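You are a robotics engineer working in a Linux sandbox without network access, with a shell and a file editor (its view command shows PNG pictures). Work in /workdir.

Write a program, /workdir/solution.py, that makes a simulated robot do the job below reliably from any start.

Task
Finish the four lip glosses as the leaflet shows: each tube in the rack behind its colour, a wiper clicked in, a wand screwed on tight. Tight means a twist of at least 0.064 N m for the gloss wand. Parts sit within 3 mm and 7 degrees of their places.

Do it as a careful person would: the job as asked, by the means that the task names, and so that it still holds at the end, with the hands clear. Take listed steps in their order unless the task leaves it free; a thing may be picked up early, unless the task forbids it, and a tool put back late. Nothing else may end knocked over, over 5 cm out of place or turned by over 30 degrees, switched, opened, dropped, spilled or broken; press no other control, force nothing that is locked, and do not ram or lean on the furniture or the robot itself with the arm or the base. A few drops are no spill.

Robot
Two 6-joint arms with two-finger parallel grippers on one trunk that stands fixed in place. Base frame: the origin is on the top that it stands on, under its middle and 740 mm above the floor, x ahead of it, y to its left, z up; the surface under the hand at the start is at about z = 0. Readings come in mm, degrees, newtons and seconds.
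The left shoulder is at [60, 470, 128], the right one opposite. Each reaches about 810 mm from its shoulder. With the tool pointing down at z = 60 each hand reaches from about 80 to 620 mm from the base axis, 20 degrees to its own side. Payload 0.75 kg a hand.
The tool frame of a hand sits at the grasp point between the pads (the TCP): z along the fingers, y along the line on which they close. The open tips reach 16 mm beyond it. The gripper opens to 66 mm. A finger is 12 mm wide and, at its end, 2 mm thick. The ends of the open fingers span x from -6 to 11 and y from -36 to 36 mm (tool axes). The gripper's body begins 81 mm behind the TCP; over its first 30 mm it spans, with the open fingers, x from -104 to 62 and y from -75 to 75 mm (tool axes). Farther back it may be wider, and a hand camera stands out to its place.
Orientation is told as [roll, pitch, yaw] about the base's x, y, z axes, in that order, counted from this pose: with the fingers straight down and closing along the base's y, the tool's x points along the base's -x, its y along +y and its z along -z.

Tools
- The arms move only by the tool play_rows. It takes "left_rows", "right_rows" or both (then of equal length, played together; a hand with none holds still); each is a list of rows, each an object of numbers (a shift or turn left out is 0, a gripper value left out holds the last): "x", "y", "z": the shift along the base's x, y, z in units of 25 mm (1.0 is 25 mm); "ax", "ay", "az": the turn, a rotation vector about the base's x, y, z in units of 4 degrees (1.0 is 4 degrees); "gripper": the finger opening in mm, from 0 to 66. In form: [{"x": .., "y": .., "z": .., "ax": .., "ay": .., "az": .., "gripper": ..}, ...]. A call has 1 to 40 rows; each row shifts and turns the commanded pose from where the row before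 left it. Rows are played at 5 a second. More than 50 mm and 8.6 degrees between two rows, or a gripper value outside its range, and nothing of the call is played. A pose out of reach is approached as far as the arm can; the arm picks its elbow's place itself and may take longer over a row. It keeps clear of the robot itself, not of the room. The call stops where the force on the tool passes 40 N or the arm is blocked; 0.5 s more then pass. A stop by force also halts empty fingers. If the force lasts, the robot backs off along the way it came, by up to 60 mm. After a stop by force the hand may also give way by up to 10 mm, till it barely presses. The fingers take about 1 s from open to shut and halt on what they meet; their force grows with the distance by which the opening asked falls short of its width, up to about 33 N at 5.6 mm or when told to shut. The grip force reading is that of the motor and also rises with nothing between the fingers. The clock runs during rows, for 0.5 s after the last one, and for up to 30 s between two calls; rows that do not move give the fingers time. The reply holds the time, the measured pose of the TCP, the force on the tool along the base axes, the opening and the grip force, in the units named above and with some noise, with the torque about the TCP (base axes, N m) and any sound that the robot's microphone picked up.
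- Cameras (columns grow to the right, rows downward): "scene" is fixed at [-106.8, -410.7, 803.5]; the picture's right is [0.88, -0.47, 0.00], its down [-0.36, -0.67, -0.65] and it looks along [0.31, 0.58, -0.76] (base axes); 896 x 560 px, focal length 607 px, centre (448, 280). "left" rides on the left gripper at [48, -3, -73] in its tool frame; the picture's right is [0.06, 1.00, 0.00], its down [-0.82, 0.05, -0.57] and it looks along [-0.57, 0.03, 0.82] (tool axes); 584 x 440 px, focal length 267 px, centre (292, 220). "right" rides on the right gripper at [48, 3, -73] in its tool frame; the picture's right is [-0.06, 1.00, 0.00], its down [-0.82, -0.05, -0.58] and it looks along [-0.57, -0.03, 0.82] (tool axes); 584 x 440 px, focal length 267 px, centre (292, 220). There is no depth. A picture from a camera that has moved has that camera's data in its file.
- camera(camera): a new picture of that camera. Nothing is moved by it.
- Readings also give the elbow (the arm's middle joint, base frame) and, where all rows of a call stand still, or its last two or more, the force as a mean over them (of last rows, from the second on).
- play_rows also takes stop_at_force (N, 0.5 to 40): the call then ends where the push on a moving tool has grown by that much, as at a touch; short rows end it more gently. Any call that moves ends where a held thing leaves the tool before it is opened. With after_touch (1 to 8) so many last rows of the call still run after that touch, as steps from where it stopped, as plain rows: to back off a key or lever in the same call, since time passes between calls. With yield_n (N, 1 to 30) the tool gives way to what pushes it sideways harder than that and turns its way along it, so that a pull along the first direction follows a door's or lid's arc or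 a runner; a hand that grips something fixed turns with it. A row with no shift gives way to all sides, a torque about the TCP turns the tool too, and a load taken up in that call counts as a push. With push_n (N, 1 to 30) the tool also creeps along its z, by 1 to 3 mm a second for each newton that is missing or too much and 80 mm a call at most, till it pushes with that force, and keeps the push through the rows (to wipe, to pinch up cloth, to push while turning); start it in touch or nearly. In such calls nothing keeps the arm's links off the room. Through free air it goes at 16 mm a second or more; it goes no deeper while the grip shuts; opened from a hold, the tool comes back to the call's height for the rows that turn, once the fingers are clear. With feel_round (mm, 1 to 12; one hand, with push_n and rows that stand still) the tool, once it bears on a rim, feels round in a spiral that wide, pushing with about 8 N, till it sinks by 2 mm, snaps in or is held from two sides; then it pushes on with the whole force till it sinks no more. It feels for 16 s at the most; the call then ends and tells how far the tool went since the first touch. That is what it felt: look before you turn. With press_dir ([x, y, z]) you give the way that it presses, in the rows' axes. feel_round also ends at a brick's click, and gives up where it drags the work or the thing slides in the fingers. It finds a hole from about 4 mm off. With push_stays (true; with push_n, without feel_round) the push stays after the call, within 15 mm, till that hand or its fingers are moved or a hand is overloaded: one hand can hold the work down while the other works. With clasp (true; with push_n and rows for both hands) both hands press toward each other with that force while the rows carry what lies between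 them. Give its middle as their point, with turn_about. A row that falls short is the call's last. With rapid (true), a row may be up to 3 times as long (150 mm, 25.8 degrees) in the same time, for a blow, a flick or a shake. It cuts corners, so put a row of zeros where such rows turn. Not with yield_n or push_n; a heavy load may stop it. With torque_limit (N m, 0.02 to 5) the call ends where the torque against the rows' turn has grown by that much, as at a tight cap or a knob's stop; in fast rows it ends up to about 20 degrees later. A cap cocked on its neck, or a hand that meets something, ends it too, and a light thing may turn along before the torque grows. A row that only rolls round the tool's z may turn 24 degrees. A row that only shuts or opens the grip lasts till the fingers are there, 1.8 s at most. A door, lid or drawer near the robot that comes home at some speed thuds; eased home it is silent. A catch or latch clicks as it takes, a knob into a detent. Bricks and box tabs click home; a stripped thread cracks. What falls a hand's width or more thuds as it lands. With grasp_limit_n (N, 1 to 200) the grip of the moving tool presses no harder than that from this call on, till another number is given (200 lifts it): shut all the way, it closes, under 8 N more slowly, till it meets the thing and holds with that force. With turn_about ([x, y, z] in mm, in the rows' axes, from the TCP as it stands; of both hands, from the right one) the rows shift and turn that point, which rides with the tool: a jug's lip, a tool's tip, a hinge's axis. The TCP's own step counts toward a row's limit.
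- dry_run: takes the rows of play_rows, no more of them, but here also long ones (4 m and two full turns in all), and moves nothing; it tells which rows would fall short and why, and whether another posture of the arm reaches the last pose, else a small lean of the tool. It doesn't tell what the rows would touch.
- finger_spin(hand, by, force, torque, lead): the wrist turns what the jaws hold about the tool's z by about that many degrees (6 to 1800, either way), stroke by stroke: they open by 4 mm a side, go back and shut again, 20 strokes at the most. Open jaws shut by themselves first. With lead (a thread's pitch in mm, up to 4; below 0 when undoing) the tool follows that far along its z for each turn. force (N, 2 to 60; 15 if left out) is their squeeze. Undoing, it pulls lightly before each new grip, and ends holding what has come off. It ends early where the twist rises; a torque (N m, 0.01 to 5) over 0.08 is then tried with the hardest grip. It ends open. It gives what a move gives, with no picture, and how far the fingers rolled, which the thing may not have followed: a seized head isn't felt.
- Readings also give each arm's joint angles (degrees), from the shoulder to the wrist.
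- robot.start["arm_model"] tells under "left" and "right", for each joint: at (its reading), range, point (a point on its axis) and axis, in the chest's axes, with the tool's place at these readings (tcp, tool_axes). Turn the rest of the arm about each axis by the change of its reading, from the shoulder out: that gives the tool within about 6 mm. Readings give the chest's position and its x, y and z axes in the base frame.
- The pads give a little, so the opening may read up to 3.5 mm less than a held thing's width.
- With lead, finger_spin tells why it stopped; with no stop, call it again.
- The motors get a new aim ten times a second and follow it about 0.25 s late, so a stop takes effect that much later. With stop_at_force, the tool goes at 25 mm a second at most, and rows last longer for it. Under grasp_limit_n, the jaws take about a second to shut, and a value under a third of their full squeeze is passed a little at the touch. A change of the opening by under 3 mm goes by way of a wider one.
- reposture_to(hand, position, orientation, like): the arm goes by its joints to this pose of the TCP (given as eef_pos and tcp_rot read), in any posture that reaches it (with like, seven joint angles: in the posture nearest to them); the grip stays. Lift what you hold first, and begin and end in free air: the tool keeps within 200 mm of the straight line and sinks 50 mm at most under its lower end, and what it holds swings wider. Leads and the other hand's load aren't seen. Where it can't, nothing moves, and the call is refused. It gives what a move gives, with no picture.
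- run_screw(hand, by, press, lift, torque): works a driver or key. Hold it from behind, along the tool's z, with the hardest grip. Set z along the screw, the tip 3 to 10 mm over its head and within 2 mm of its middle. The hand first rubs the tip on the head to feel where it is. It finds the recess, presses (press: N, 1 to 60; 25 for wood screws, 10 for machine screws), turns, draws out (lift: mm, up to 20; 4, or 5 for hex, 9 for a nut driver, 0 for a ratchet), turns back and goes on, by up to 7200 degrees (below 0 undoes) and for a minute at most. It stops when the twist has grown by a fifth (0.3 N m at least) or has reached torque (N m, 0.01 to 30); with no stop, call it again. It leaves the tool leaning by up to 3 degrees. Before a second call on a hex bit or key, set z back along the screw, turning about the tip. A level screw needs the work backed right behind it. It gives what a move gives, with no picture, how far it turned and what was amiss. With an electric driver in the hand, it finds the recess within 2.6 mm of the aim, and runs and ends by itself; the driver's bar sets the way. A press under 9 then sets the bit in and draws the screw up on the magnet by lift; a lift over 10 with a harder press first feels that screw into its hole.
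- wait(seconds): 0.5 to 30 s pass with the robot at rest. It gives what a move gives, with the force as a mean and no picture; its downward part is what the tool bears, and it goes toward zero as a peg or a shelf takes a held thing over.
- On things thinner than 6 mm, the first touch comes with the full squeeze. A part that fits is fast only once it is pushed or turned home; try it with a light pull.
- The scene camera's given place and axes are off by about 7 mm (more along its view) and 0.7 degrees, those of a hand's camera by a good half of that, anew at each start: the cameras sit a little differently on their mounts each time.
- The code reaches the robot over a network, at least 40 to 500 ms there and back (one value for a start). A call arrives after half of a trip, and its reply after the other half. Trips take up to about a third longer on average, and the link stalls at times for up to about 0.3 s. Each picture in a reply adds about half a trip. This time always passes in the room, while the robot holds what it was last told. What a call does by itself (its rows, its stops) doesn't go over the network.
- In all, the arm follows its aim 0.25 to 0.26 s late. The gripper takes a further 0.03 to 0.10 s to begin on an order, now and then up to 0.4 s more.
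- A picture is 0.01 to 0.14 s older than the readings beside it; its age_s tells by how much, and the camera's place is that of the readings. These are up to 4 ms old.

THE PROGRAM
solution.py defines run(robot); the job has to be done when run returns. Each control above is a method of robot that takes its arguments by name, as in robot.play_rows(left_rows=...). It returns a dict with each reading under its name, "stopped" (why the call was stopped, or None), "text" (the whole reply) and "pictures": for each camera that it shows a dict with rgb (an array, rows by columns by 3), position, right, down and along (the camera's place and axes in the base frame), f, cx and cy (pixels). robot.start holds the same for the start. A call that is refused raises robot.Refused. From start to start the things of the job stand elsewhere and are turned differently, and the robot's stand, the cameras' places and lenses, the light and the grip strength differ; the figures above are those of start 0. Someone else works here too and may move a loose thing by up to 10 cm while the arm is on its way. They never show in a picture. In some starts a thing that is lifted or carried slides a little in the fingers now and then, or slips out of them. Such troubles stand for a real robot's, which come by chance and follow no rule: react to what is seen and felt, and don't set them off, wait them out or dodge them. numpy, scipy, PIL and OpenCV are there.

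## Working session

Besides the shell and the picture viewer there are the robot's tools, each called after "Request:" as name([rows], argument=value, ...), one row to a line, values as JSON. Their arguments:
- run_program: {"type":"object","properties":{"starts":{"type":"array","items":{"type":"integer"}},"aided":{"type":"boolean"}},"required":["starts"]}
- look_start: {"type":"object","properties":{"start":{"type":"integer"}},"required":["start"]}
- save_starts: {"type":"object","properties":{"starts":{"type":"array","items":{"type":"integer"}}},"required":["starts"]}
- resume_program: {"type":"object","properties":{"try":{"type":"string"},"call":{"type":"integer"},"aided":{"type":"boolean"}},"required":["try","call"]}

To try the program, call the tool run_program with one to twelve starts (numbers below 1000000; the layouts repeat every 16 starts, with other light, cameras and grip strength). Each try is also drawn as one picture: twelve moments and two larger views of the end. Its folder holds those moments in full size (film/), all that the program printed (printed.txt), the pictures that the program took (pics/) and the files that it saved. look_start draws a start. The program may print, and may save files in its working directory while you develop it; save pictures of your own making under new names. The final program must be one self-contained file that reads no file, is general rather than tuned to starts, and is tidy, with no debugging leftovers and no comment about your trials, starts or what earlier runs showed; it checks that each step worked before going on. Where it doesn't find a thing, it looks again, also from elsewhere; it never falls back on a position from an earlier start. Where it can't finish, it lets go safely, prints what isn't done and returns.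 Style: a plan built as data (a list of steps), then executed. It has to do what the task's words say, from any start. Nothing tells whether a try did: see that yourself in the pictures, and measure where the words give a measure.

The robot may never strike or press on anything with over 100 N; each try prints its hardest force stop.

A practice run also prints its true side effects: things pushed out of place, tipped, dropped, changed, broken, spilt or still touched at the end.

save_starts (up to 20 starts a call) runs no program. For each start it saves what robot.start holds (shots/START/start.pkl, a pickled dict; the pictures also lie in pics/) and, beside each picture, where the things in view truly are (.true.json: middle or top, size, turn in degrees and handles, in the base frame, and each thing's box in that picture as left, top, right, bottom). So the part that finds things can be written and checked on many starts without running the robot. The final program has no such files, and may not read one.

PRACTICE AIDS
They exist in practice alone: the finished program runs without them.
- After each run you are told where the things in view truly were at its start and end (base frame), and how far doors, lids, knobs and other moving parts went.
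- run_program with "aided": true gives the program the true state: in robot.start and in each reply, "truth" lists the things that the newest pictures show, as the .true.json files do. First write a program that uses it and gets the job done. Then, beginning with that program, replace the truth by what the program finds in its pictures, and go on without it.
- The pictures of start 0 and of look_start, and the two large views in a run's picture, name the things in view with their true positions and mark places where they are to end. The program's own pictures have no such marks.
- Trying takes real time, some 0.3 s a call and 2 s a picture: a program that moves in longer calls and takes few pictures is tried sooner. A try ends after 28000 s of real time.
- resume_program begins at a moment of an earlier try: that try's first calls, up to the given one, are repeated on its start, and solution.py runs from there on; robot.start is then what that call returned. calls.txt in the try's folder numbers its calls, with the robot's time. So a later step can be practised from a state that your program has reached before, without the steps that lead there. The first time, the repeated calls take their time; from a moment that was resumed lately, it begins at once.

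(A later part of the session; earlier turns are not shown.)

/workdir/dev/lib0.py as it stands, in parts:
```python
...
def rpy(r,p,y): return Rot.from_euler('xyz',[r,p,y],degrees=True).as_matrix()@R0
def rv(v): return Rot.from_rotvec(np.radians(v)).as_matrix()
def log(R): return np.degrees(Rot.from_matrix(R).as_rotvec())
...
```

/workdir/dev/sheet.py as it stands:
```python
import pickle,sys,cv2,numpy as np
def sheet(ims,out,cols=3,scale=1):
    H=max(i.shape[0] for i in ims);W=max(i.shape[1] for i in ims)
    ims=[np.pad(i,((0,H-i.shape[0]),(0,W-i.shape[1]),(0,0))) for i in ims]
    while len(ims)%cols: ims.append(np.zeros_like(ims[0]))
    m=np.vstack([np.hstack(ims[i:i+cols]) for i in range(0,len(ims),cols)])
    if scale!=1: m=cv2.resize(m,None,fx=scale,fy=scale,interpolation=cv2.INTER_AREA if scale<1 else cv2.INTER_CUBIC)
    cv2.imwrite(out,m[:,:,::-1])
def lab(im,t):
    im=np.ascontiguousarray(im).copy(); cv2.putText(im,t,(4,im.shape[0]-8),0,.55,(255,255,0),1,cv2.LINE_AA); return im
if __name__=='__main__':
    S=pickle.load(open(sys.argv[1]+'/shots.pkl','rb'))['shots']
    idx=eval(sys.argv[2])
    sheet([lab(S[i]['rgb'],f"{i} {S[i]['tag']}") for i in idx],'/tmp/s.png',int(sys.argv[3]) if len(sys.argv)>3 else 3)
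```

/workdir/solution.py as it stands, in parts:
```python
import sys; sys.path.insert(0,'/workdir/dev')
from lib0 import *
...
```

View /tmp/s.png

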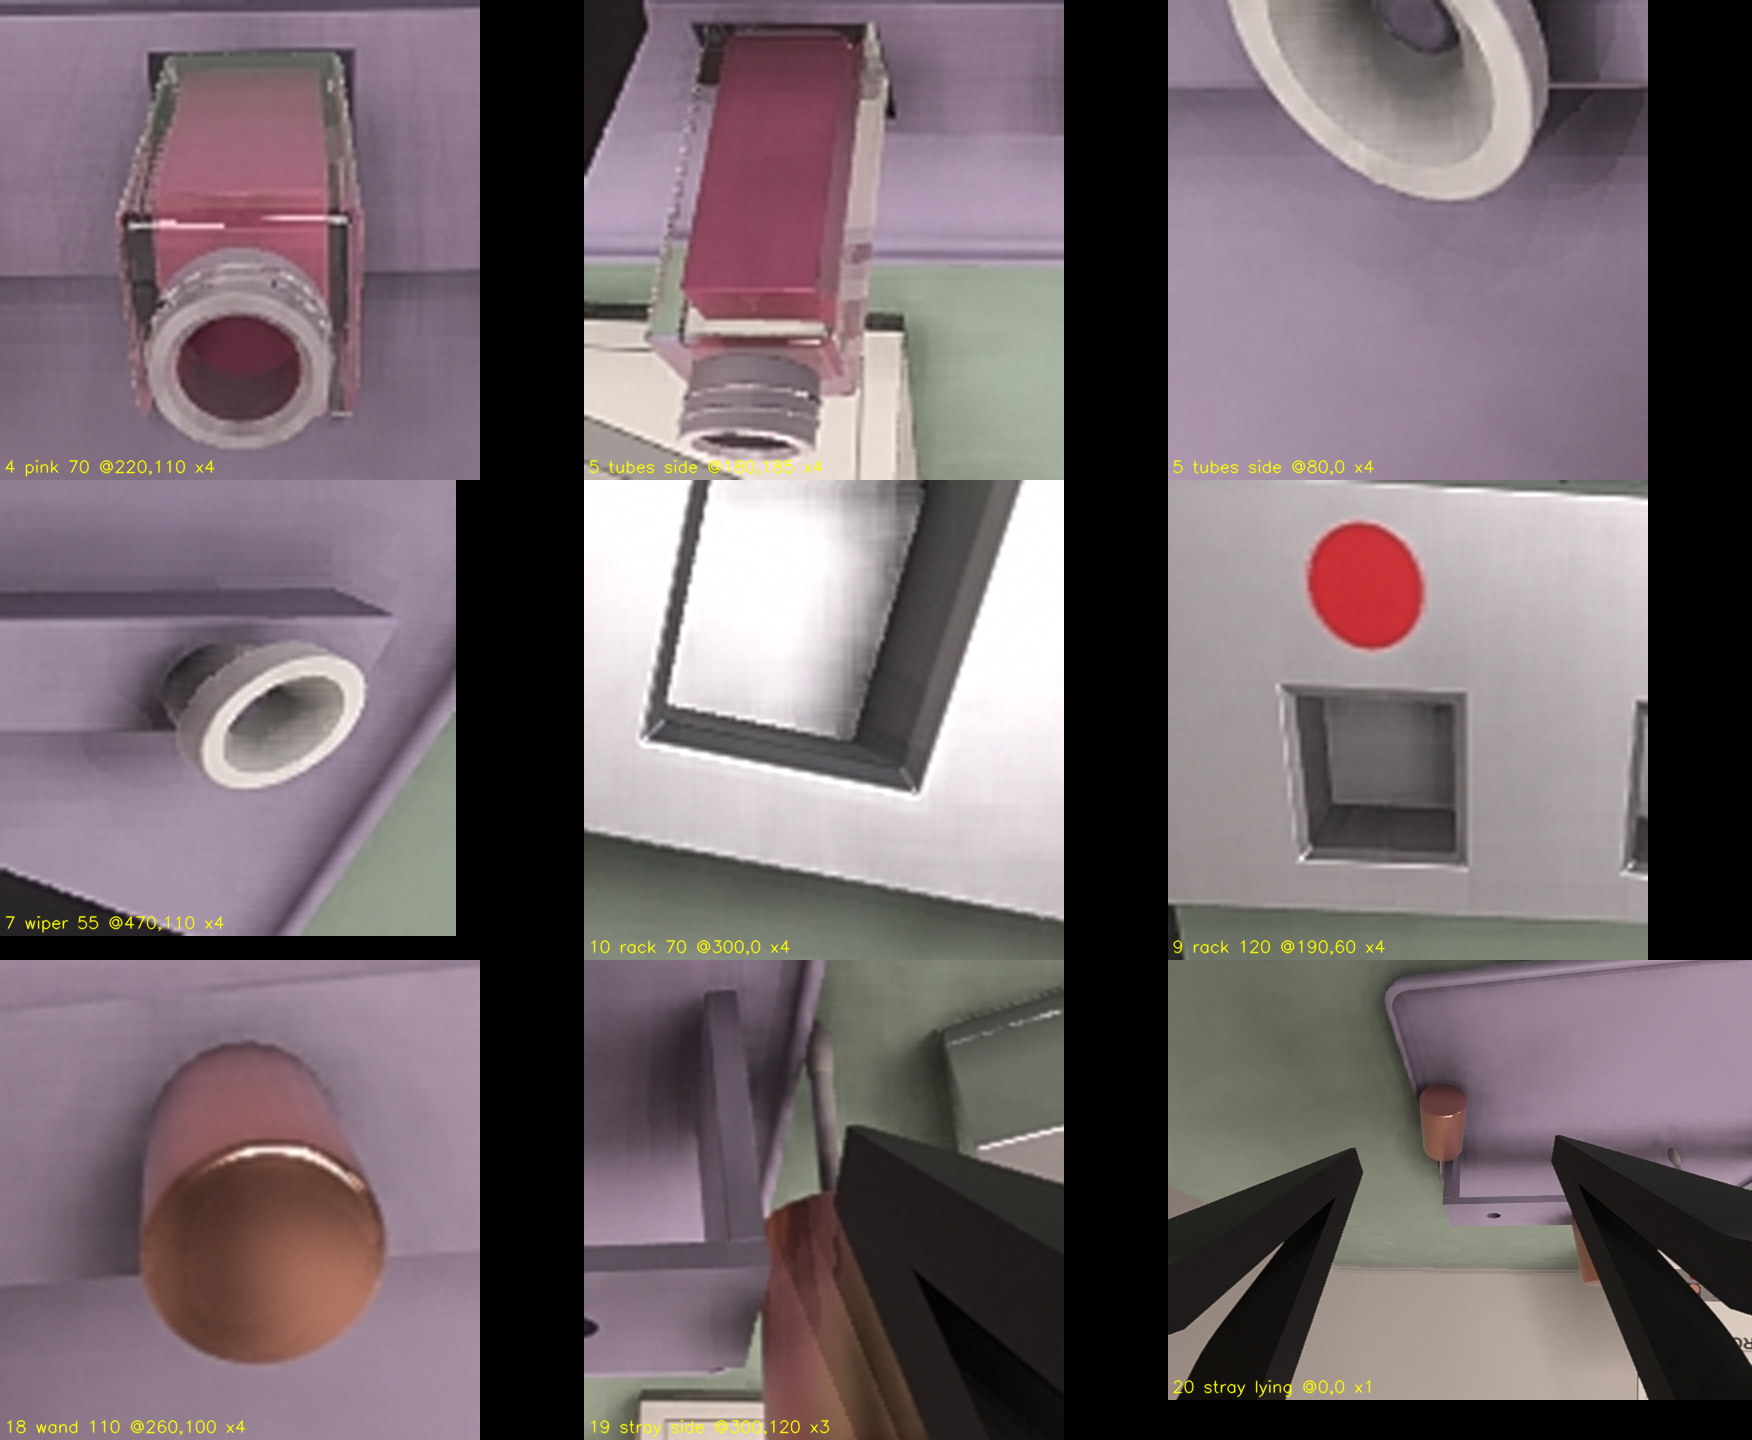

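```bash
cd /workdir; cat > dev/geo.py <<'EOF'
import numpy as np, cv2, pickle
from scipy.spatial.transform import Rotation as Rot
from scipy.optimize import least_squares
from scipy.ndimage import map_coordinates
from lib0 import rpy, rv, log
from sheet import sheet, lab
np.set_printoptions(precision=2,suppress=True,linewidth=170)
def Rz(a): return rv([0,0,a])
class Cam:
    def __init__(s,p,C,f=267.1,cx=292,cy=220): s.p=np.array(p,float); s.C=np.array(C,float); s.f=f; s.c=np.array([cx,cy],float)-.5
    @staticmethod
    def of(d):
        C=np.array([d['right'],d['down'],d['along']]).T
        u,_,v=np.linalg.svd(C); return Cam(d['position'],u@v,d['f'],d['cx'],d['cy'])
    def moved(s,x): return Cam(s.p+x[:3],rv(x[3:6])@s.C,s.f,*(s.c+.5))
    def proj(s,P):
        q=(np.asarray(P,float)-s.p)@s.C
        return q[...,:2]/q[...,2:]*s.f+s.c
    def ray(s,uv):
        uv=(np.asarray(uv,float)-s.c)/s.f
        return np.concatenate([uv,np.ones(uv.shape[:-1]+(1,))],-1)@s.C.T
    def hit(s,uv,z):
        d=s.ray(uv); return s.p+d*((z-s.p[2])/d[...,2:])
def seg(a,b,n=10,m=.12):
    a=np.array(a,float);b=np.array(b,float);t=np.linspace(m,1-m,n)[:,None]
    return a+(b-a)*t, np.tile((b-a)/np.linalg.norm(b-a),(n,1))
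def circ(c,r,n=24,a0=0,a1=360):
    a=np.radians(np.linspace(a0,a1,n,endpoint=False)); z=0*a
    return np.array(c,float)+r*np.c_[np.cos(a),np.sin(a),z], np.c_[-np.sin(a),np.cos(a),z]
def rect(c,w,h,n=8,m=None,mm=.12):
    x,y,z=c; P=[(x-w/2,y-h/2,z),(x+w/2,y-h/2,z),(x+w/2,y+h/2,z),(x-w/2,y+h/2,z)]
    return cat([seg(P[i],P[(i+1)%4],n if i%2==0 or m is None else m,mm) for i in range(4)])
def cat(L): return np.vstack([l[0] for l in L]),np.vstack([l[1] for l in L])
def edges(im,cam,P,T,w,mask=None,thr=4):
    uv=cam.proj(P); t=cam.proj(P+.1*T)-uv; t/=np.linalg.norm(t,axis=1,keepdims=True)+1e-12; n=np.c_[t[:,1],-t[:,0]]
    s=np.arange(-w-1,w+1.01,.5)
    pr=0
    for k in(-1,0,1):
        q=uv[:,None]+n[:,None]*s[None,:,None]+k*t[:,None]
        pr=pr+cv2.remap(im,q[...,0].astype('f4'),q[...,1].astype('f4'),cv2.INTER_LINEAR,borderMode=cv2.BORDER_REPLICATE)/3
    g=np.linalg.norm(pr[:,2:]-pr[:,:-2],axis=2); s=s[1:-1]
    gw=g*np.exp(-(s/(1.2*w))**2)
    i=np.clip(gw.argmax(1),1,len(s)-2); r=np.arange(len(i))
    a,b,c=g[r,i-1],g[r,i],g[r,i+1]
    off=s[i]+.25*np.clip((a-c)/np.minimum(a-2*b+c,-1e-6),-2,2)
    e=uv+n*off[:,None]
    ok=(b>thr)&(b>=a)&(b>=c)&(uv[:,0]>3)&(uv[:,1]>3)&(uv[:,0]<im.shape[1]-4)&(uv[:,1]<im.shape[0]-4)
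    if mask is not None:
        ok&=~mask[np.clip(uv[:,1].astype(int),0,im.shape[0]-1),np.clip(uv[:,0].astype(int),0,im.shape[1]-1)]
    return e,n,ok
def fingers(rgb):
    g=cv2.GaussianBlur(rgb.max(2),(0,0),1)<62
    n,l=cv2.connectedComponents(g.astype('u1'))
    ids=set(l[-1,:])-{0}
    return cv2.dilate(np.isin(l,list(ids)).astype('u1'),np.ones((7,7)))>0
def draw(rgb,cam,P,k=2,col=(0,255,0),im=None):
    if im is None: im=cv2.resize(rgb,None,fx=k,fy=k,interpolation=cv2.INTER_CUBIC)
    for u in cam.proj(P):
        if np.all(np.abs(u)<2000): cv2.circle(im,tuple(((u+.5)*k-.5).round().astype(int).tolist()),1,col,-1)
    return im
def thing(s,name,near=None):
    L=[t for t in s['truth'] if name in t['name']]
    if near is not None: L.sort(key=lambda t:np.linalg.norm(np.array(t['centre'])-near))
    return L[0]
def load(r): return pickle.load(open(r+'/shots.pkl','rb'))['shots']
EOF
cat > /tmp/a.py <<'EOF'
import sys; sys.path.insert(0,'/workdir/dev')
from geo import *
S=load('/workdir/runs/004_start0')
def model(g):
    pitch,dy,dr,py,pw,L,W=g
    out=[rect((0,0,27),L,W,20,8)]
    for i in range(4):
        x=(i-1.5)*pitch
        out+=[circ((x,dy,27),dr,20),rect((x,py,27),pw,pw,6)]
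    return cat(out)
init={8:[(170,67),(244,71),(316,75),(386,79)],9:[(144,81),(239,86),(332,91),(424,96)],11:[(135,50),(235,69),(329,88),(419,105)]}
cor={8:[(130,45),(425,62),(401,144),(152,135)],9:[(88,52),(476,74),(437,175),(125,162)],11:[(90,17),(466,92),(444,199),(79,138)]}
g=np.array([50,-18,7,8,26,208,62.]); cams={}
for i in init:
    s=S[i]; t=thing(s,'rack'); R=Rz(t['yaw']); o=np.array(t['centre'])*[1,1,0]
    c=Cam.of(s); c=Cam(R.T@(c.p-o),R.T@c.C)
    P=np.array([[104,-31,27],[-104,-31,27],[-104,31,27],[104,31,27]])
    x=least_squares(lambda x:(c.moved(x).proj(P)-cor[i]).ravel(),np.zeros(6)).x
    print(i,x,c.moved(x).hit(init[i],27).ravel()); cams[i]=(c,x)
ids=list(init); z=np.r_[g[:5],g[6],np.concatenate([cams[i][1] for i in ids])]
G=lambda z:np.r_[z[:5],208,z[5]]
for w in(8,6,4,3,2,2):
    E=[edges(S[i]['rgb'].astype('f4'),cams[i][0].moved(z[6+6*k:12+6*k]),*model(G(z)),w,fingers(S[i]['rgb'])) for k,i in enumerate(ids)]
    def res(z):
        P,_=model(G(z))
        return np.concatenate([((cams[i][0].moved(z[6+6*k:12+6*k]).proj(P)-E[k][0])*E[k][1]).sum(1)[E[k][2]] for k,i in enumerate(ids)])
    r=least_squares(res,z,loss='cauchy',f_scale=.5); z=r.x
    print(w,z[:6],np.median(np.abs(r.fun)))
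print(z[6:].reshape(-1,6))
cv2.imwrite('/tmp/s.png',draw(S[9]['rgb'],cams[9][0].moved(z[12:18]),model(G(z))[0],3)[100:600,200:1500,::-1])
EOF
python3 /tmp/a.py
```

```text
8 [ 3.19  2.37 -2.31 -0.57  1.33 -0.68] [ 79.91 -18.82  27.    27.67 -18.77  27.   -24.99 -18.64  27.   -78.06 -18.44  27.  ]
9 [-2.23  1.43 -3.39 -0.42  0.29 -0.75] [ 78.84 -18.4   27.    26.7  -18.39  27.   -25.68 -18.33  27.   -78.9  -18.24  27.  ]
11 [-1.31  0.27 -4.39 -0.96  0.24  0.01] [ 80.04 -19.16  27.    27.26 -19.32  27.   -25.17 -18.87  27.   -77.94 -19.07  27.  ]
8 [ 52.13 -18.22   7.86   8.79  26.94  61.61] 0.21747687705661375
6 [ 52.18 -18.25   8.     8.79  26.97  61.64] 0.20791514752878232
4 [ 52.16 -18.24   8.     8.78  26.95  61.62] 0.18897753005678092
3 [ 52.15 -18.25   8.01   8.78  26.96  61.62] 0.1810915436463414
2 [ 52.15 -18.26   7.98   8.78  26.97  61.64] 0.1536055217955101
2 [ 52.15 -18.26   8.     8.77  26.96  61.6 ] 0.157757464247167
[[-1.96 -1.98 -4.93  0.63  0.35 -0.72]
 [-2.55 -1.34 -4.84  0.59  0.32 -0.78]
 [-2.47 -3.92 -3.51  0.69  0.2   0.07]]
```

View /tmp/s.png

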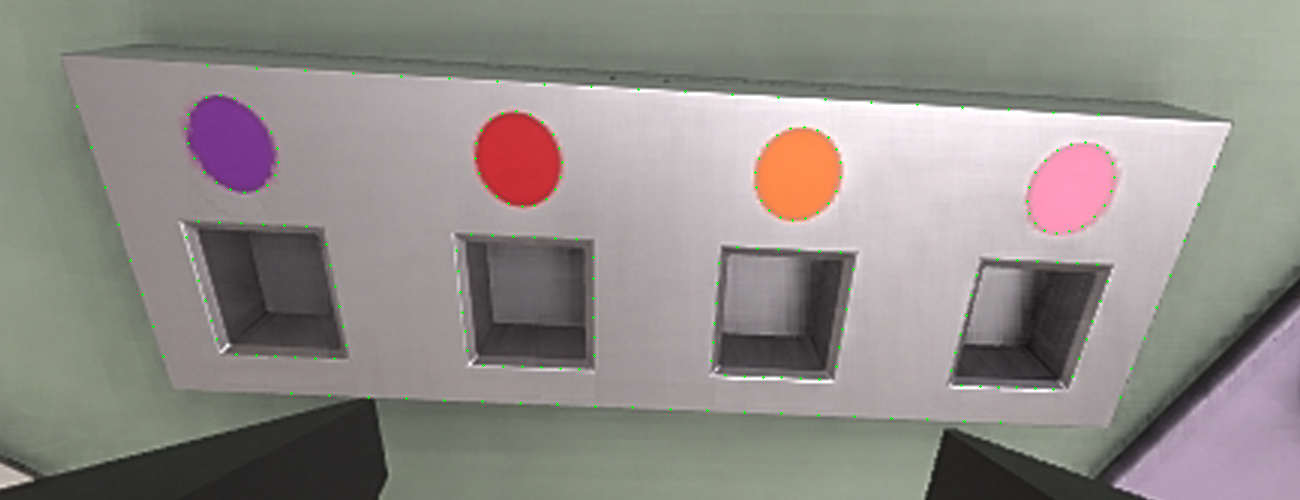

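```bash
cd /workdir; cat > /tmp/a.py <<'EOF'
import sys; sys.path.insert(0,'/workdir/dev')
from geo import *
S=load('/workdir/runs/004_start0')
names='rn_o rn_i rw_o rw_i tbL tbW tbz wbL wbW wbz zw'.split()
def model(g):
    a=dict(zip(names,g)); out=[]
    for x in(-81,-27,27,81):
        out+=[circ((x,45,64),a['rn_i'],20),circ((x,45,64),a['rn_o'],12,20,160),circ((x,-55,27),a['rw_o'],20),circ((x,-55,27),a['rw_i'],20)]
    out+=[rect((0,45,a['tbz']),a['tbL'],a['tbW'],24,6),rect((0,-55,a['wbz']),a['wbL'],a['wbW'],24,4)]
    return cat(out)
g=np.array([8,5.5,7,5.3,196,34,10,190,14,15,27.]); cams={}
cor={0:[(186,41),(376,39),(200,167),(369,165)],1:[(189,174),(360,171),(184,290),(372,285)],2:None}
pts={0:([(186,41),(250,41),(313,40),(376,39),(256,167),(312,166),(369,165)],[0,1,2,3,5,6,7]),
1:([(248,174),(305,173),(360,171),(184,290),(247,288),(310,286),(372,285)],[1,2,3,4,5,6,7]),
6:([(178,147),(277,146),(374,145),(471,144),(197,314),(281,314),(363,314)],[0,1,2,3,4,5,6]),
7:([(281,171),(409,169),(537,167),(183,374),(285,374),(387,374)],[1,2,3,4,5,6])}
K=np.array([(x,-55,27) for x in(81,27,-27,-81)]+[(x,45,64) for x in(81,27,-27,-81)],float)
def local(s):
    t=thing(s,'tube tray'); R=Rz(t['yaw']); o=np.array(t['centre'])*[1,1,0]
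    c=Cam.of(s); return Cam(R.T@(c.p-o),R.T@c.C)
for i,(uv,k) in pts.items():
    c=local(S[i]); x=least_squares(lambda x:(c.moved(x).proj(K[k])-uv).ravel(),np.zeros(6)).x; cams[i]=(c,x); print(i,x)
for i in(2,3,4): cams[i]=(local(S[i]),cams[6][1])
ids=list(cams); n=len(g); z=np.r_[g,np.concatenate([cams[i][1] for i in ids])]
for w in(5,4,3,3,2,2,2):
    E=[edges(S[i]['rgb'].astype('f4'),cams[i][0].moved(z[n+6*k:n+6+6*k]),*model(z[:n]),w,fingers(S[i]['rgb']),3) for k,i in enumerate(ids)]
    def res(z):
        P,_=model(z[:n])
        return np.concatenate([((cams[i][0].moved(z[n+6*k:n+6+6*k]).proj(P)-E[k][0])*E[k][1]).sum(1)[E[k][2]] for k,i in enumerate(ids)])
    r=least_squares(res,z,loss='cauchy',f_scale=.5); z=r.x
    print(w,z[:n],np.median(np.abs(r.fun)))
print(ids);print(z[n:].reshape(-1,6))
sheet([draw(S[i]['rgb'],cams[i][0].moved(z[n+6*ids.index(i):n+6+6*ids.index(i)]),model(z[:n])[0],3)[a:b] for i,a,b in((3,260,620),(7,380,1180))],'/tmp/s.png',1)
for i in ids:
    c=cams[i][0].moved(z[n+6*ids.index(i):n+6+6*ids.index(i)])
    if i==1: print(c.hit([(157,113),(392,110),(389,331),(168,341)],7))
pickle.dump({i:cams[i][0].moved(z[n+6*k:n+6+6*k]) for k,i in enumerate(ids)},open('/tmp/cams.pkl','wb'))
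EOF
python3 /tmp/a.py
```

```text
0 [ 1.46  1.41 -2.58 -0.21  1.05 -0.16]
1 [-7.71 -2.29 -0.3   0.07 -1.1  -0.33]
6 [-3.25 -0.3  -2.57 -0.02  0.12 -0.11]
7 [-3.26  0.08 -1.75 -0.35  0.14 -0.27]
5 [  7.39   5.36   7.49   5.47 190.44  33.86  11.9  188.22  13.51  14.62 -46.15] 0.24698491824375113
4 [       7.97        5.4         7.53        5.51      188.95       33.9        11.99      188.59       13.47       14.66 32496083.62] 0.1721035924759203
3 [ 8.17e+00  5.39e+00  7.53e+00  5.50e+00  1.88e+02  3.39e+01  1.19e+01  1.89e+02  1.35e+01  1.46e+01 -1.32e+12] 0.1448080937376427
3 [ 8.19e+00  5.39e+00  7.53e+00  5.50e+00  1.87e+02  3.39e+01  1.18e+01  1.89e+02  1.35e+01  1.47e+01 -3.01e+12] 0.14312289310066414
2 [8.22e+00 5.39e+00 7.53e+00 5.49e+00 1.87e+02 3.39e+01 1.17e+01 1.89e+02 1.35e+01 1.46e+01 8.01e+12] 0.12541710949403945
2 [8.22e+00 5.39e+00 7.53e+00 5.49e+00 1.87e+02 3.39e+01 1.17e+01 1.89e+02 1.35e+01 1.46e+01 1.56e+13] 0.12440182615912716
2 [8.23e+00 5.39e+00 7.53e+00 5.49e+00 1.87e+02 3.39e+01 1.17e+01 1.89e+02 1.35e+01 1.46e+01 4.38e+13] 0.12280472776910917
[0, 1, 6, 7, 2, 3, 4]
[[-2.06 -0.87 -3.58  0.12  0.35 -0.07]
 [-2.51 -2.72 -3.01  0.14  0.12 -0.13]
 [-2.66 -2.14 -5.21  0.63  0.35 -0.08]
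 [-2.78 -1.76 -4.9   0.62  0.31 -0.05]
 [-2.66 -0.81 -3.56  0.07  0.31 -0.07]
 [-2.85 -1.07 -3.63  0.13  0.32 -0.03]
 [-2.53 -0.83 -3.69  0.07  0.46  0.05]]
[[ 116.83 -117.73    7.  ]
 [-119.41 -118.12    7.  ]
 [-119.34  118.04    7.  ]
 [ 121.3   119.38    7.  ]]
```

View /tmp/s.png

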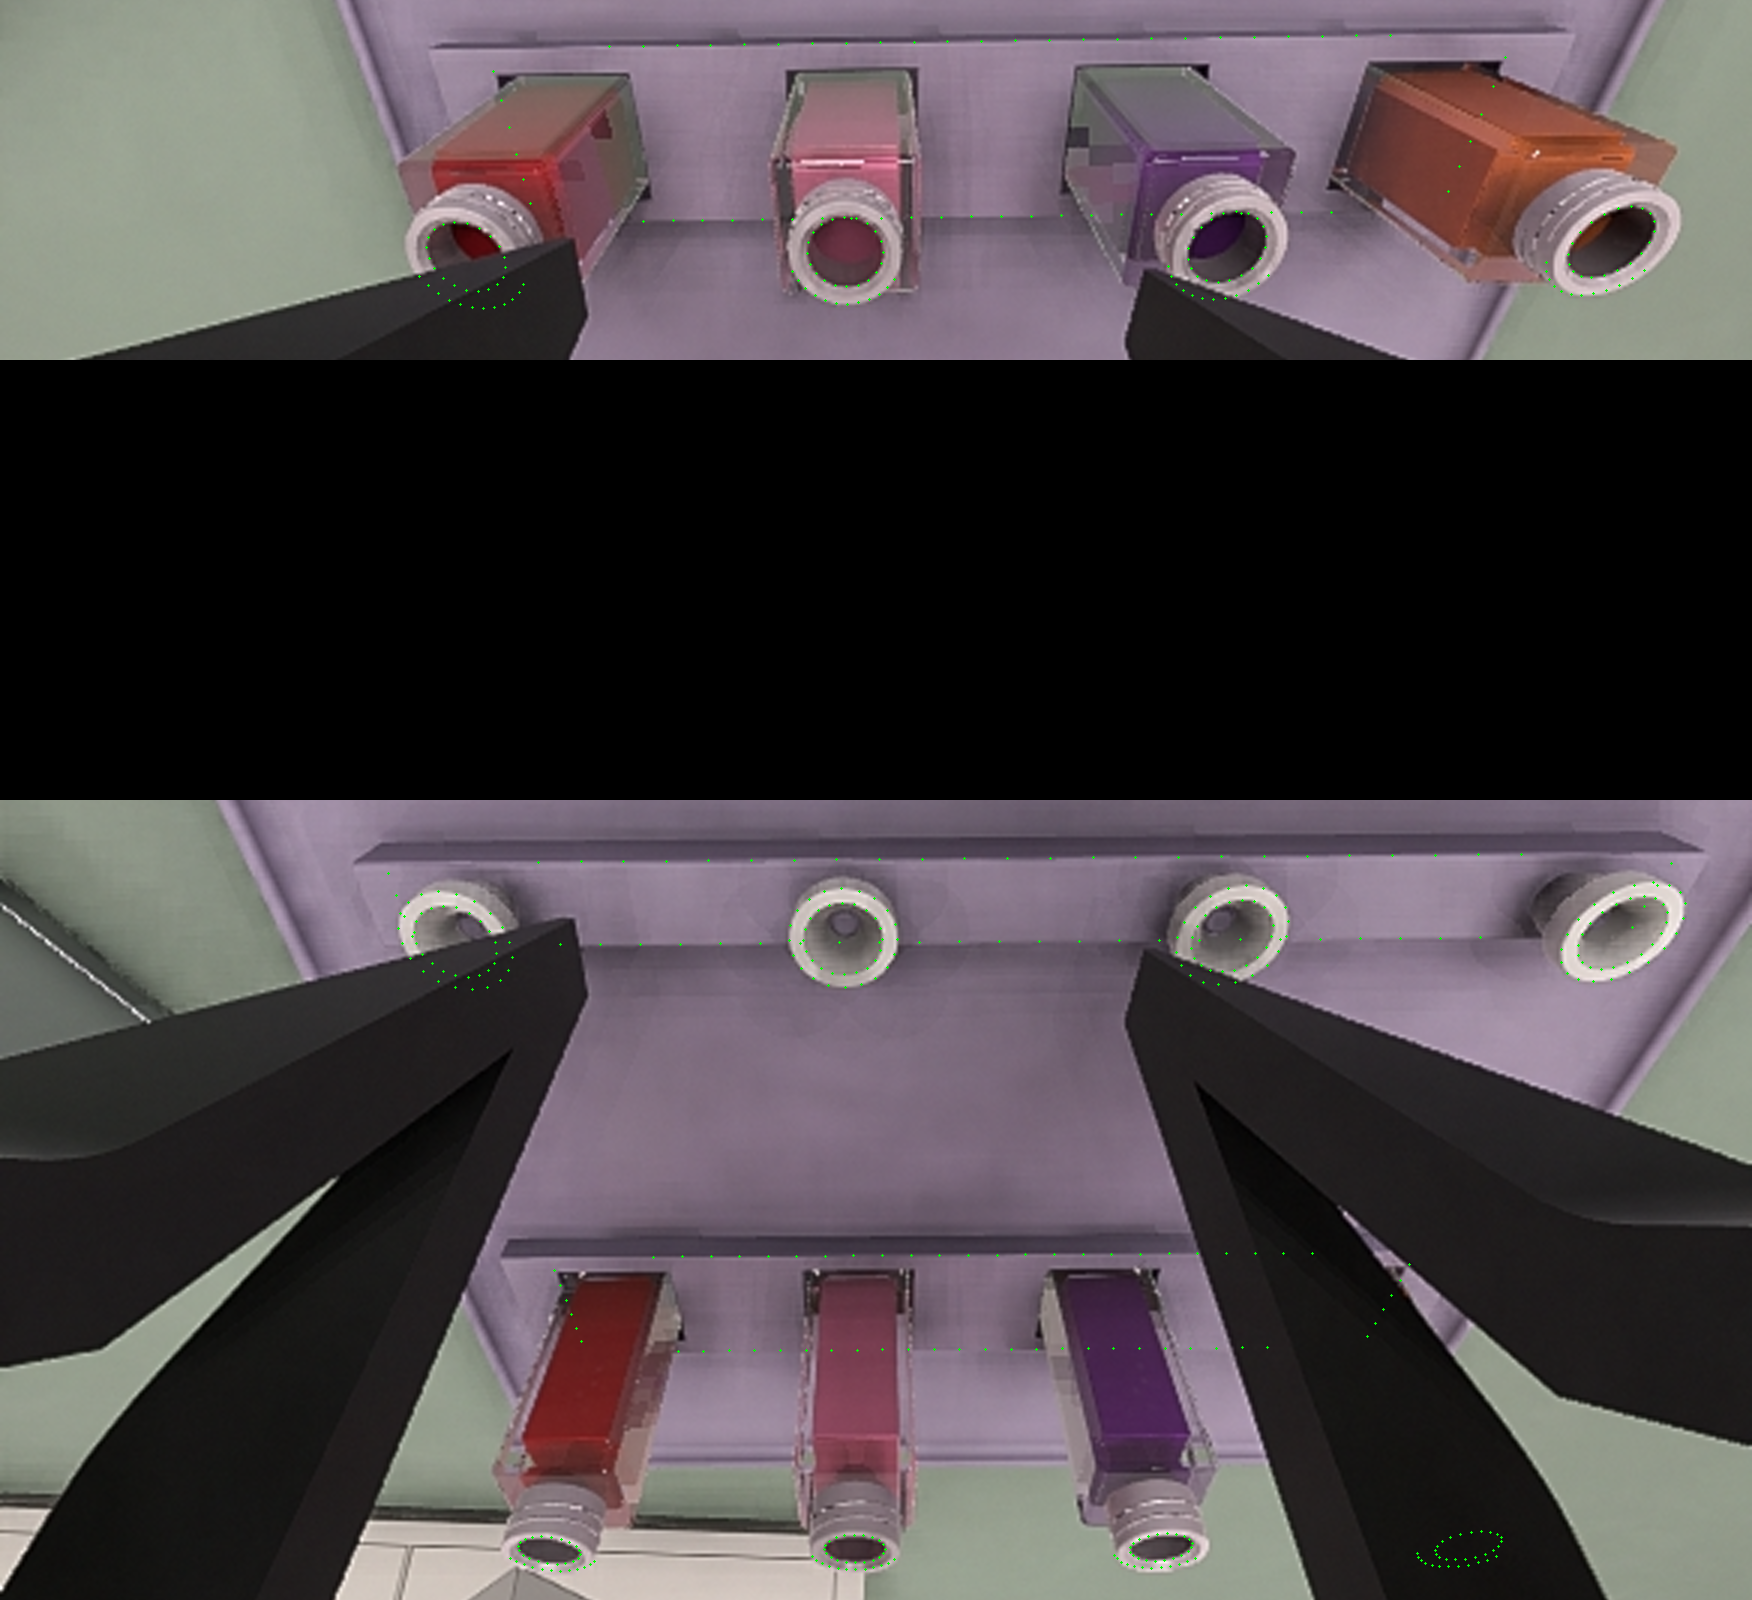

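```bash
cd /workdir; cat > /tmp/a.py <<'EOF'
import sys,json; sys.path.insert(0,'/workdir/dev')
from geo import *
S=load('/workdir/runs/004_start0')
for s in S[:21:2]:
    h=s['cam']; c=Cam.of(s); R=rpy(*s['read'][h+'_tcp_rot']); p=np.array(s['read'][h+'_eef_pos'])
    print(h,s['tag'],R.T@(c.p-p),(R.T@c.C).T.ravel().round(3), s['age_s'])
for k in range(16):
    st=pickle.load(open(f'/workdir/shots/{k}/start.pkl','rb'))
    for h in('left','right'):
        c=Cam.of(st['pictures'][h]); R=rpy(*st[h+'_tcp_rot']); p=np.array(st[h+'_eef_pos'])
        T=json.load(open(f'/workdir/shots/{k}/pics/000_{h}.true.json'))['things']
        out=[]
        for t in T:
            if 'box' in t and ('tube' in t['name'] or 'wiper' in t['name'] or 'wand' in t['name']) and 'tray' not in t['name']:
                b=t['box']
                if min(b)>0 and b[2]<584: out.append(((np.array(b[:2])+b[2:])/2-.5-c.proj(t['centre'])).round(0))
        print(k,h,R.T@(c.p-p),out[:4])
sheet([lab(pickle.load(open(f'/workdir/shots/{k}/start.pkl','rb'))['pictures'][h]['rgb'],f'{k}') for k in(1,3,5,6,8,12) for h in('left','right')],'/tmp/s.png',4,.75)
EOF
python3 /tmp/a.py
```

```text
left tray high [ 47.76  -3.19 -72.34] [ 0.06  1.   -0.   -0.82  0.05 -0.57 -0.57  0.04  0.82] 0.027
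left pink 130 [ 46.9   -2.99 -72.97] [ 0.06  1.   -0.   -0.81  0.05 -0.58 -0.58  0.04  0.82] 0.025
left pink 70 [ 47.36  -2.75 -72.6 ] [ 0.06  1.   -0.   -0.82  0.05 -0.58 -0.57  0.04  0.82] 0.029
left wiper 100 [ 47.45  -3.59 -74.21] [ 0.06  1.   -0.   -0.82  0.05 -0.57 -0.57  0.04  0.82] 0.037
left rack 180 [ 47.54  -3.8  -73.56] [ 0.06  1.   -0.   -0.82  0.05 -0.57 -0.57  0.04  0.82] 0.045
left rack 70 [ 47.4   -3.5  -73.19] [ 0.06  1.   -0.   -0.82  0.05 -0.58 -0.57  0.04  0.82] 0.037
left closed [ 47.46  -3.65 -73.46] [ 0.06  1.   -0.   -0.82  0.05 -0.57 -0.57  0.04  0.82] 0.046
left 44 [ 47.48  -3.62 -73.1 ] [ 0.06  1.   -0.   -0.82  0.05 -0.57 -0.57  0.04  0.82] 0.037
right wands high [ 47.29   4.98 -73.42] [-0.06  1.   -0.   -0.82 -0.05 -0.57 -0.57 -0.03  0.82] 0.026
right wand 110 [ 47.39   4.38 -72.26] [-0.06  1.   -0.   -0.82 -0.05 -0.57 -0.57 -0.03  0.82] 0.039
right stray lying [ 47.82   3.5  -73.12] [-0.06  1.   -0.   -0.82 -0.05 -0.57 -0.57 -0.03  0.82] 0.024
0 left [ 47.32  -3.09 -73.43] [array([-4.,  0.]), array([-1., -0.]), array([-5.,  0.]), array([-1.,  1.])]
0 right [ 47.96   3.97 -72.93] [array([43., 51.])]
1 left [ 47.35  -3.36 -73.32] [array([ 8., -5.]), array([10., -3.]), array([ 7., -7.]), array([ 7., -3.])]
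1 right [ 47.27   3.91 -72.64] []
2 left [ 47.81  -1.96 -73.39] [array([  3., -18.]), array([  8., -16.]), array([  1., -17.]), array([  4., -16.])]
2 right [ 49.47   1.82 -72.83] [array([22., -6.]), array([ 15., -16.]), array([  7., -25.])]
3 left [ 47.9   -3.47 -73.01] [array([ 9., -1.]), array([13.,  5.]), array([10., -4.]), array([9., 2.])]
3 right [ 46.87   4.34 -72.54] [array([-21.,  28.]), array([-23.,  34.]), array([-26.,  40.]), array([ 6., 41.])]
4 left [ 46.86  -2.8  -73.61] [array([-15.,  -9.]), array([-16., -11.]), array([-16.,  -8.]), array([-16., -10.])]
4 right [ 48.64   4.17 -72.91] [array([ -1., -13.]), array([-18.,   1.]), array([-17.,   4.])]
5 left [ 47.6   -2.15 -73.19] [array([ 1., -4.]), array([ 6., -4.]), array([ 0., -4.]), array([ 2., -5.])]
5 right [ 49.36   2.83 -72.74] [array([10.,  7.]), array([ 1., 16.]), array([-2., 18.]), array([-4., 20.])]
6 left [ 47.89  -2.03 -73.16] [array([ -1., -10.]), array([  1., -11.]), array([ -1., -10.]), array([ -0., -11.])]
6 right [ 48.36   1.79 -72.77] [array([-24.,   2.]), array([-33.,   2.]), array([-43.,   2.])]
7 left [ 47.62  -2.28 -73.29] [array([  1., -31.]), array([  4., -37.]), array([  1., -29.]), array([  1., -34.])]
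7 right [ 49.09   3.79 -72.89] [array([-3., 23.]), array([-14.,  25.])]
8 left [ 47.42  -3.58 -73.39] [array([-1.,  9.]), array([-1.,  9.]), array([-2., 10.]), array([-2.,  8.])]
8 right [ 47.17   4.44 -72.44] []
9 left [ 48.54  -2.61 -73.56] [array([ 3., -0.]), array([ 8., -2.]), array([2., 1.]), array([ 4., -1.])]
9 right [ 47.47   1.15 -72.7 ] []
10 left [ 47.81  -3.48 -73.41] [array([12., -4.]), array([13., -0.]), array([12., -4.]), array([13., -2.])]
10 right [ 46.65   3.4  -73.01] [array([-12.,  19.])]
11 left [ 47.81  -2.16 -73.39] [array([-1., -4.]), array([ 1., -4.]), array([-1., -4.]), array([-2., -4.])]
11 right [ 49.2    1.96 -72.65] [array([  8., -16.]), array([ -0., -15.]), array([ -5., -14.])]
12 left [ 47.67  -3.57 -73.3 ] [array([-9., -3.]), array([-4., -6.]), array([-8., -1.]), array([-8., -5.])]
12 right [ 46.67   3.39 -73.  ] [array([6., 6.]), array([1., 3.]), array([-1.,  1.]), array([-4., -1.])]
13 left [ 48.38  -2.9  -73.37] [array([-7., 22.]), array([-10.,  23.]), array([-5., 22.]), array([-9., 22.])]
13 right [ 47.08   1.3  -72.96] [array([ -7., -11.]), array([-10., -10.]), array([-14.,  -9.]), array([ 1., -9.])]
14 left [ 47.72  -2.11 -73.28] [array([ 9., 12.]), array([17., 10.]), array([ 9., 12.]), array([11., 11.])]
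14 right [ 48.68   1.75 -72.74] [array([  5., -13.]), array([ -3., -15.]), array([-10., -16.]), array([-18., -20.])]
15 left [ 47.93  -2.47 -73.11] [array([-22., -20.]), array([-22., -23.]), array([-21., -21.]), array([-23., -22.])]
15 right [ 48.51   2.29 -72.86] [array([-11.,   5.])]
```

View /tmp/s.png

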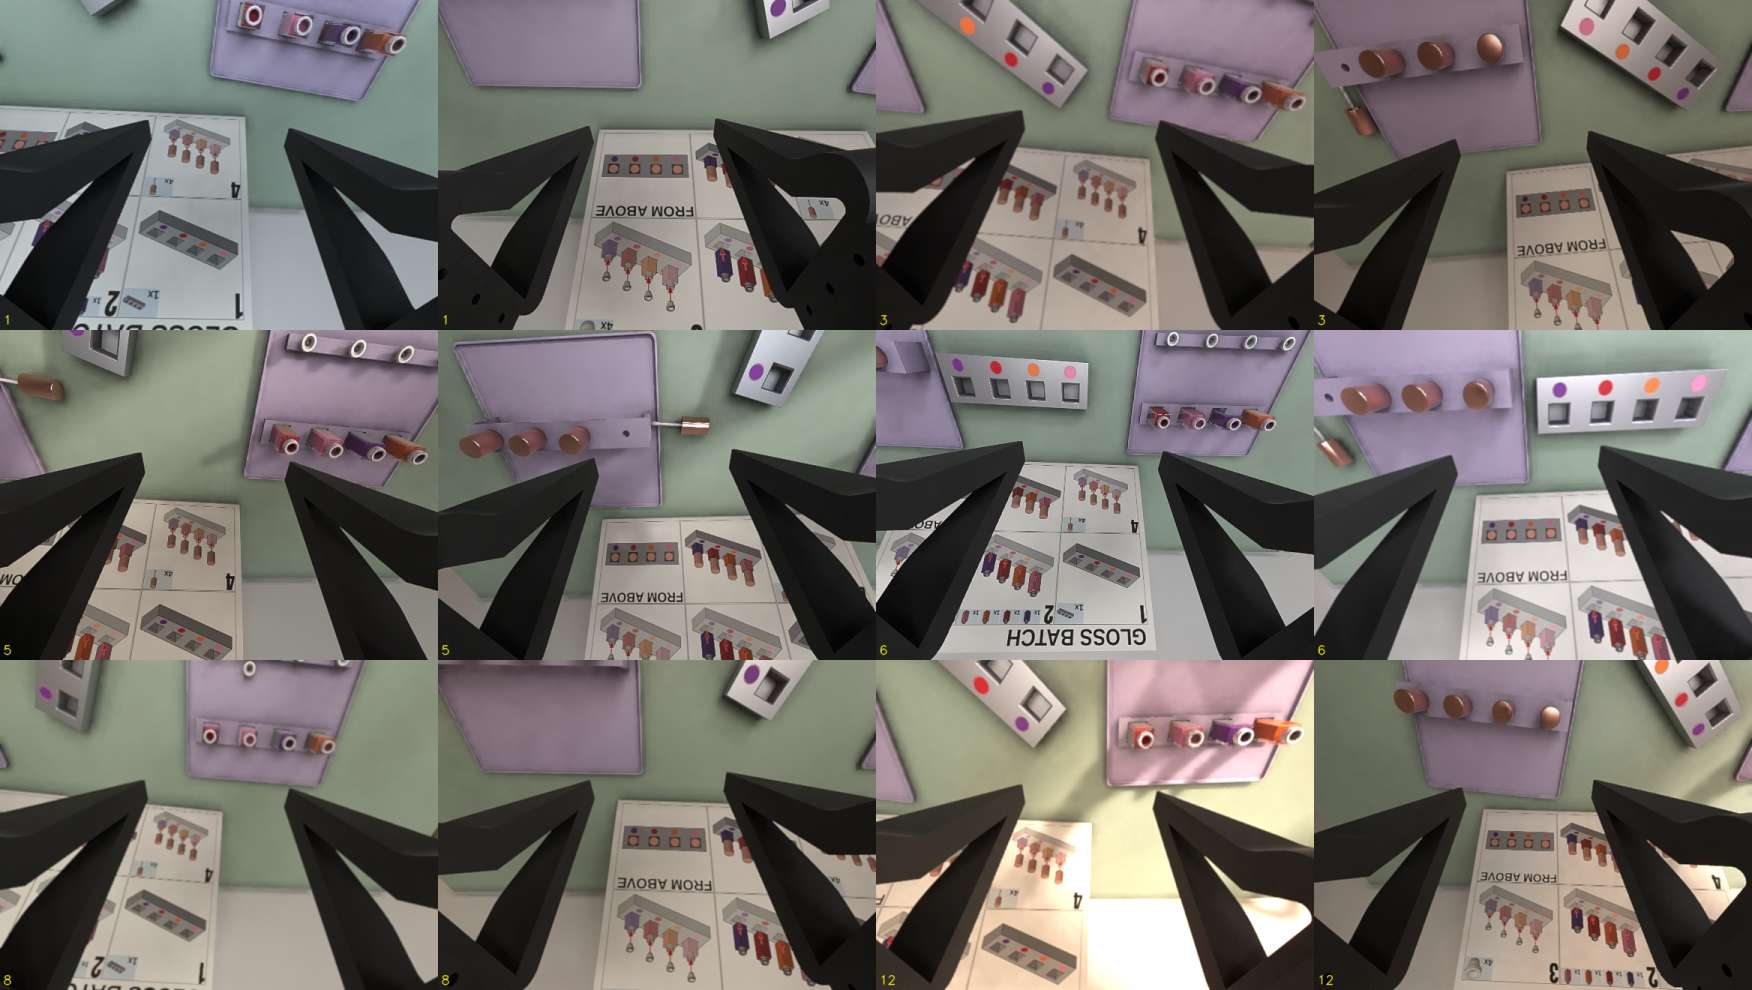

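```bash
cd /workdir; cat > dev/kin.py <<'EOF'
import numpy as np
from lib0 import rv,log,rpy
J=[0,1,3,4,5,6]
class Kin:
    def __init__(s,m,chest=(0,0,128)):
        s.q0=np.array(m['at'])[J]; s.pt=np.array(m['point'])[J]+chest; s.ax=np.array(m['axis'])[J]; s.ax/=np.linalg.norm(s.ax,axis=1,keepdims=True)
        s.tcp=np.array(m['tcp'])+chest; u,_,v=np.linalg.svd(np.array(m['tool_axes']).T); s.R=u@v; s.rng=np.array(m['range'])[J]
    def fk(s,q,jac=False):
        R=np.eye(3); t=np.zeros(3); A=[];P=[]
        for a,p,d in zip(s.ax,s.pt,q-s.q0):
            A.append(R@a);P.append(R@p+t)
            Q=rv(a*d); t=t+R@(p-Q@p); R=R@Q
        p=R@s.tcp+t
        if jac:
            A=np.array(A);P=np.array(P)
            return p,R@s.R,np.vstack([np.radians(np.cross(A,p-P)).T,A.T])
        return p,R@s.R
    def ik(s,p,R,q):
        q=np.array(q,float)
        for _ in range(40):
            a,A,Jm=s.fk(q,True); e=np.r_[p-a,log(R@A.T)]
            if np.abs(e).max()<1e-4: break
            d=np.linalg.solve(Jm.T@Jm+1e-4*np.eye(6),Jm.T@e); q+=d/max(1,np.abs(d).max()/15)
        return q
EOF
cat > /tmp/a.py <<'EOF'
import sys,json; sys.path.insert(0,'/workdir/dev')
from geo import *; from kin import *
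D=pickle.load(open('/workdir/runs/004_start0/shots.pkl','rb'))
for s in D['shots']:
    h=s['cam']; K=Kin(D['model'][h]); q=np.array(s['read'][h+'_joint angles'])[J]
    c=Cam.of(s); R=rpy(*s['read'][h+'_tcp_rot']); p=np.array(s['read'][h+'_eef_pos'])
    a,A=K.fk(q); qc=K.ik(*s['cmd'][h],q)
    print(h[0],'read-fk',p-a,log(R@A.T),'cam in fk',A.T@(c.p-a),'cam in read',R.T@(c.p-p),'q-qc',q-qc,'el',np.round(np.array(s['read'][h+'_elbow'])),s['read']['chest position'])
EOF
python3 /tmp/a.py
```

```text
l read-fk [-0.11 -0.04 -0.15] [ 0.03  0.06 -0.05] cam in fk [ 47.79  -3.24 -72.23] cam in read [ 47.76  -3.19 -72.34] q-qc [-0.45  0.25 -0.75 -0.01  0.66 -0.3 ] el [ -6. 492. 427.] [-0.2, 0.2, 127.9]
l read-fk [ 0.08 -0.05 -0.08] [ 0.02  0.01 -0.02] cam in fk [ 47.09  -2.99 -73.68] cam in read [ 47.21  -2.91 -73.71] q-qc [ 0.16 -0.88  0.65 -0.27 -0.02  0.11] el [ 74. 466. 436.] [-0.2, 0.2, 127.9]
l read-fk [-0.17  0.11 -0.15] [ 0.02 -0.03 -0.05] cam in fk [ 47.11  -2.87 -72.79] cam in read [ 46.9   -2.99 -72.97] q-qc [-0.43 -0.11 -0.08  0.29  0.54 -0.68] el [ 68. 470. 432.] [-0.2, 0.2, 127.9]
l read-fk [-0.23 -0.42  0.41] [-0.04 -0.02  0.01] cam in fk [ 47.31  -3.53 -72.9 ] cam in read [ 47.06  -3.15 -72.5 ] q-qc [-0.43 -0.85 -0.09  0.09  0.39 -0.68] el [ 78. 464. 434.] [-0.2, 0.2, 127.9]
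l read-fk [ 0.22 -0.04 -0.03] [0.08 0.05 0.05] cam in fk [ 47.08  -2.92 -72.61] cam in read [ 47.36  -2.75 -72.6 ] q-qc [-0.33 -0.92  0.07  0.18  0.2  -0.68] el [ 94. 460. 432.] [-0.2, 0.2, 127.9]
l read-fk [-0.19  0.01 -0.03] [-0.06 -0.06 -0.  ] cam in fk [ 47.7   -2.93 -72.41] cam in read [ 47.44  -2.99 -72.41] q-qc [-0.08 -0.91 -0.26  0.69  1.4  -0.76] el [-11. 512. 423.] [-0.2, 0.2, 127.9]
l read-fk [-0.03 -0.09  0.05] [-0.01 -0.05 -0.04] cam in fk [ 47.54  -3.64 -74.22] cam in read [ 47.45  -3.59 -74.21] q-qc [-0.15 -1.54  1.15 -0.52  0.05  0.41] el [ -0. 510. 425.] [-0.2, 0.2, 127.9]
l read-fk [-0.21  0.09 -0.12] [-0.07 -0.02  0.08] cam in fk [ 47.29  -3.01 -72.79] cam in read [ 47.04  -3.11 -72.92] q-qc [ 0.05 -1.87  0.14 -0.43  0.78  0.42] el [ 20. 492. 429.] [-0.2, 0.2, 127.9]
l read-fk [-0.23 -0.19 -0.47] [ 0.06 -0.01 -0.07] cam in fk [ 47.9   -3.85 -73.06] cam in read [ 47.54  -3.8  -73.56] q-qc [ 0.02 -0.17  0.54 -0.75  0.53  0.17] el [126. 372. 410.] [-0.2, 0.2, 127.9]
l read-fk [ 0.34 -0.19 -0.07] [-0.04 -0.04 -0.05] cam in fk [ 47.57  -3.79 -72.63] cam in read [ 47.74  -3.57 -72.71] q-qc [ 0.12 -0.31 -0.28 -0.75  0.88  0.48] el [133. 364. 406.] [-0.2, 0.2, 127.9]
l read-fk [ 0.43  0.12 -0.21] [-0.07 -0.    0.13] cam in fk [ 46.91  -3.64 -73.01] cam in read [ 47.4   -3.5  -73.19] q-qc [ 0.22 -0.36 -0.12 -0.95  0.77  0.69] el [146. 356. 398.] [-0.2, 0.2, 127.9]
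l read-fk [-0.49 -0.21  0.51] [-0.02 -0.03  0.01] cam in fk [ 48.79  -3.46 -74.09] cam in read [ 48.06  -3.58 -73.91] q-qc [ 0.56 -0.42  0.85 -1.56 -0.28  1.32] el [173. 366. 390.] [-0.2, 0.2, 127.9]
l read-fk [-0.01 -0.32  0.19] [-0.06 -0.06  0.05] cam in fk [ 47.73  -3.79 -73.54] cam in read [ 47.46  -3.65 -73.46] q-qc [ 0.56 -0.32  0.75 -0.96  0.12  0.92] el [176. 366. 391.] [-0.2, 0.2, 127.9]
l read-fk [-0.24  0.02 -0.1 ] [0.01 0.03 0.03] cam in fk [ 47.64  -3.61 -73.02] cam in read [ 47.55  -3.71 -73.19] q-qc [ 0.56 -0.32  0.65 -0.96  0.32  0.92] el [176. 366. 391.] [-0.2, 0.2, 127.9]
l read-fk [-0.21 -0.08 -0.02] [-0.02  0.06  0.04] cam in fk [ 47.58  -3.6  -73.03] cam in read [ 47.48  -3.62 -73.1 ] q-qc [ 0.56 -0.32  0.65 -0.96  0.22  0.92] el [176. 366. 391.] [-0.2, 0.2, 127.9]
l read-fk [-0.46  0.07 -0.69] [0.03 0.12 0.05] cam in fk [ 47.52  -3.01 -72.51] cam in read [ 46.97  -2.98 -72.85] q-qc [ 0.11  0.88 -0.17 -0.34  0.26  0.27] el [ 97. 410. 424.] [-0.2, 0.2, 127.9]
r read-fk [0.37 0.11 0.01] [ 0.03  0.02 -0.04] cam in fk [ 46.93   5.06 -73.6 ] cam in read [ 47.29   4.98 -73.42] q-qc [-0.56 -1.37  0.77 -0.27 -0.19  0.41] el [ 139. -378.  409.] [-0.2, 0.2, 127.9]
r read-fk [-0.27  0.14  0.05] [0.02 0.01 0.04] cam in fk [ 47.58   4.1  -72.65] cam in read [ 47.31   4.02 -72.6 ] q-qc [-0.26 -0.09 -0.08  0.36  0.54 -0.61] el [ 124. -366.  408.] [-0.2, 0.2, 127.9]
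r read-fk [-0.07  0.36  0.25] [ 0.08 -0.05 -0.02] cam in fk [ 47.52   4.66 -72.46] cam in read [ 47.39   4.38 -72.26] q-qc [-0.26 -1.65  0.4   0.06  0.32 -0.  ] el [ 124. -366.  408.] [-0.2, 0.2, 127.9]
r read-fk [-0.21 -0.01 -0.1 ] [ 0.01 -0.    0.01] cam in fk [ 47.66   3.81 -71.52] cam in read [ 47.43   3.84 -71.53] q-qc [-0.12 -1.78  0.77  0.12  0.14 -0.4 ] el [  94. -318.  392.] [-0.2, 0.2, 127.9]
r read-fk [ 0.03 -0.08 -0.17] [0.05 0.03 0.02] cam in fk [ 47.84   3.35 -72.98] cam in read [ 47.82   3.5  -73.12] q-qc [ 0.57 -1.34 -0.15  0.16  0.96 -0.29] el [  61. -470.  436.] [-0.2, 0.2, 127.9]
```

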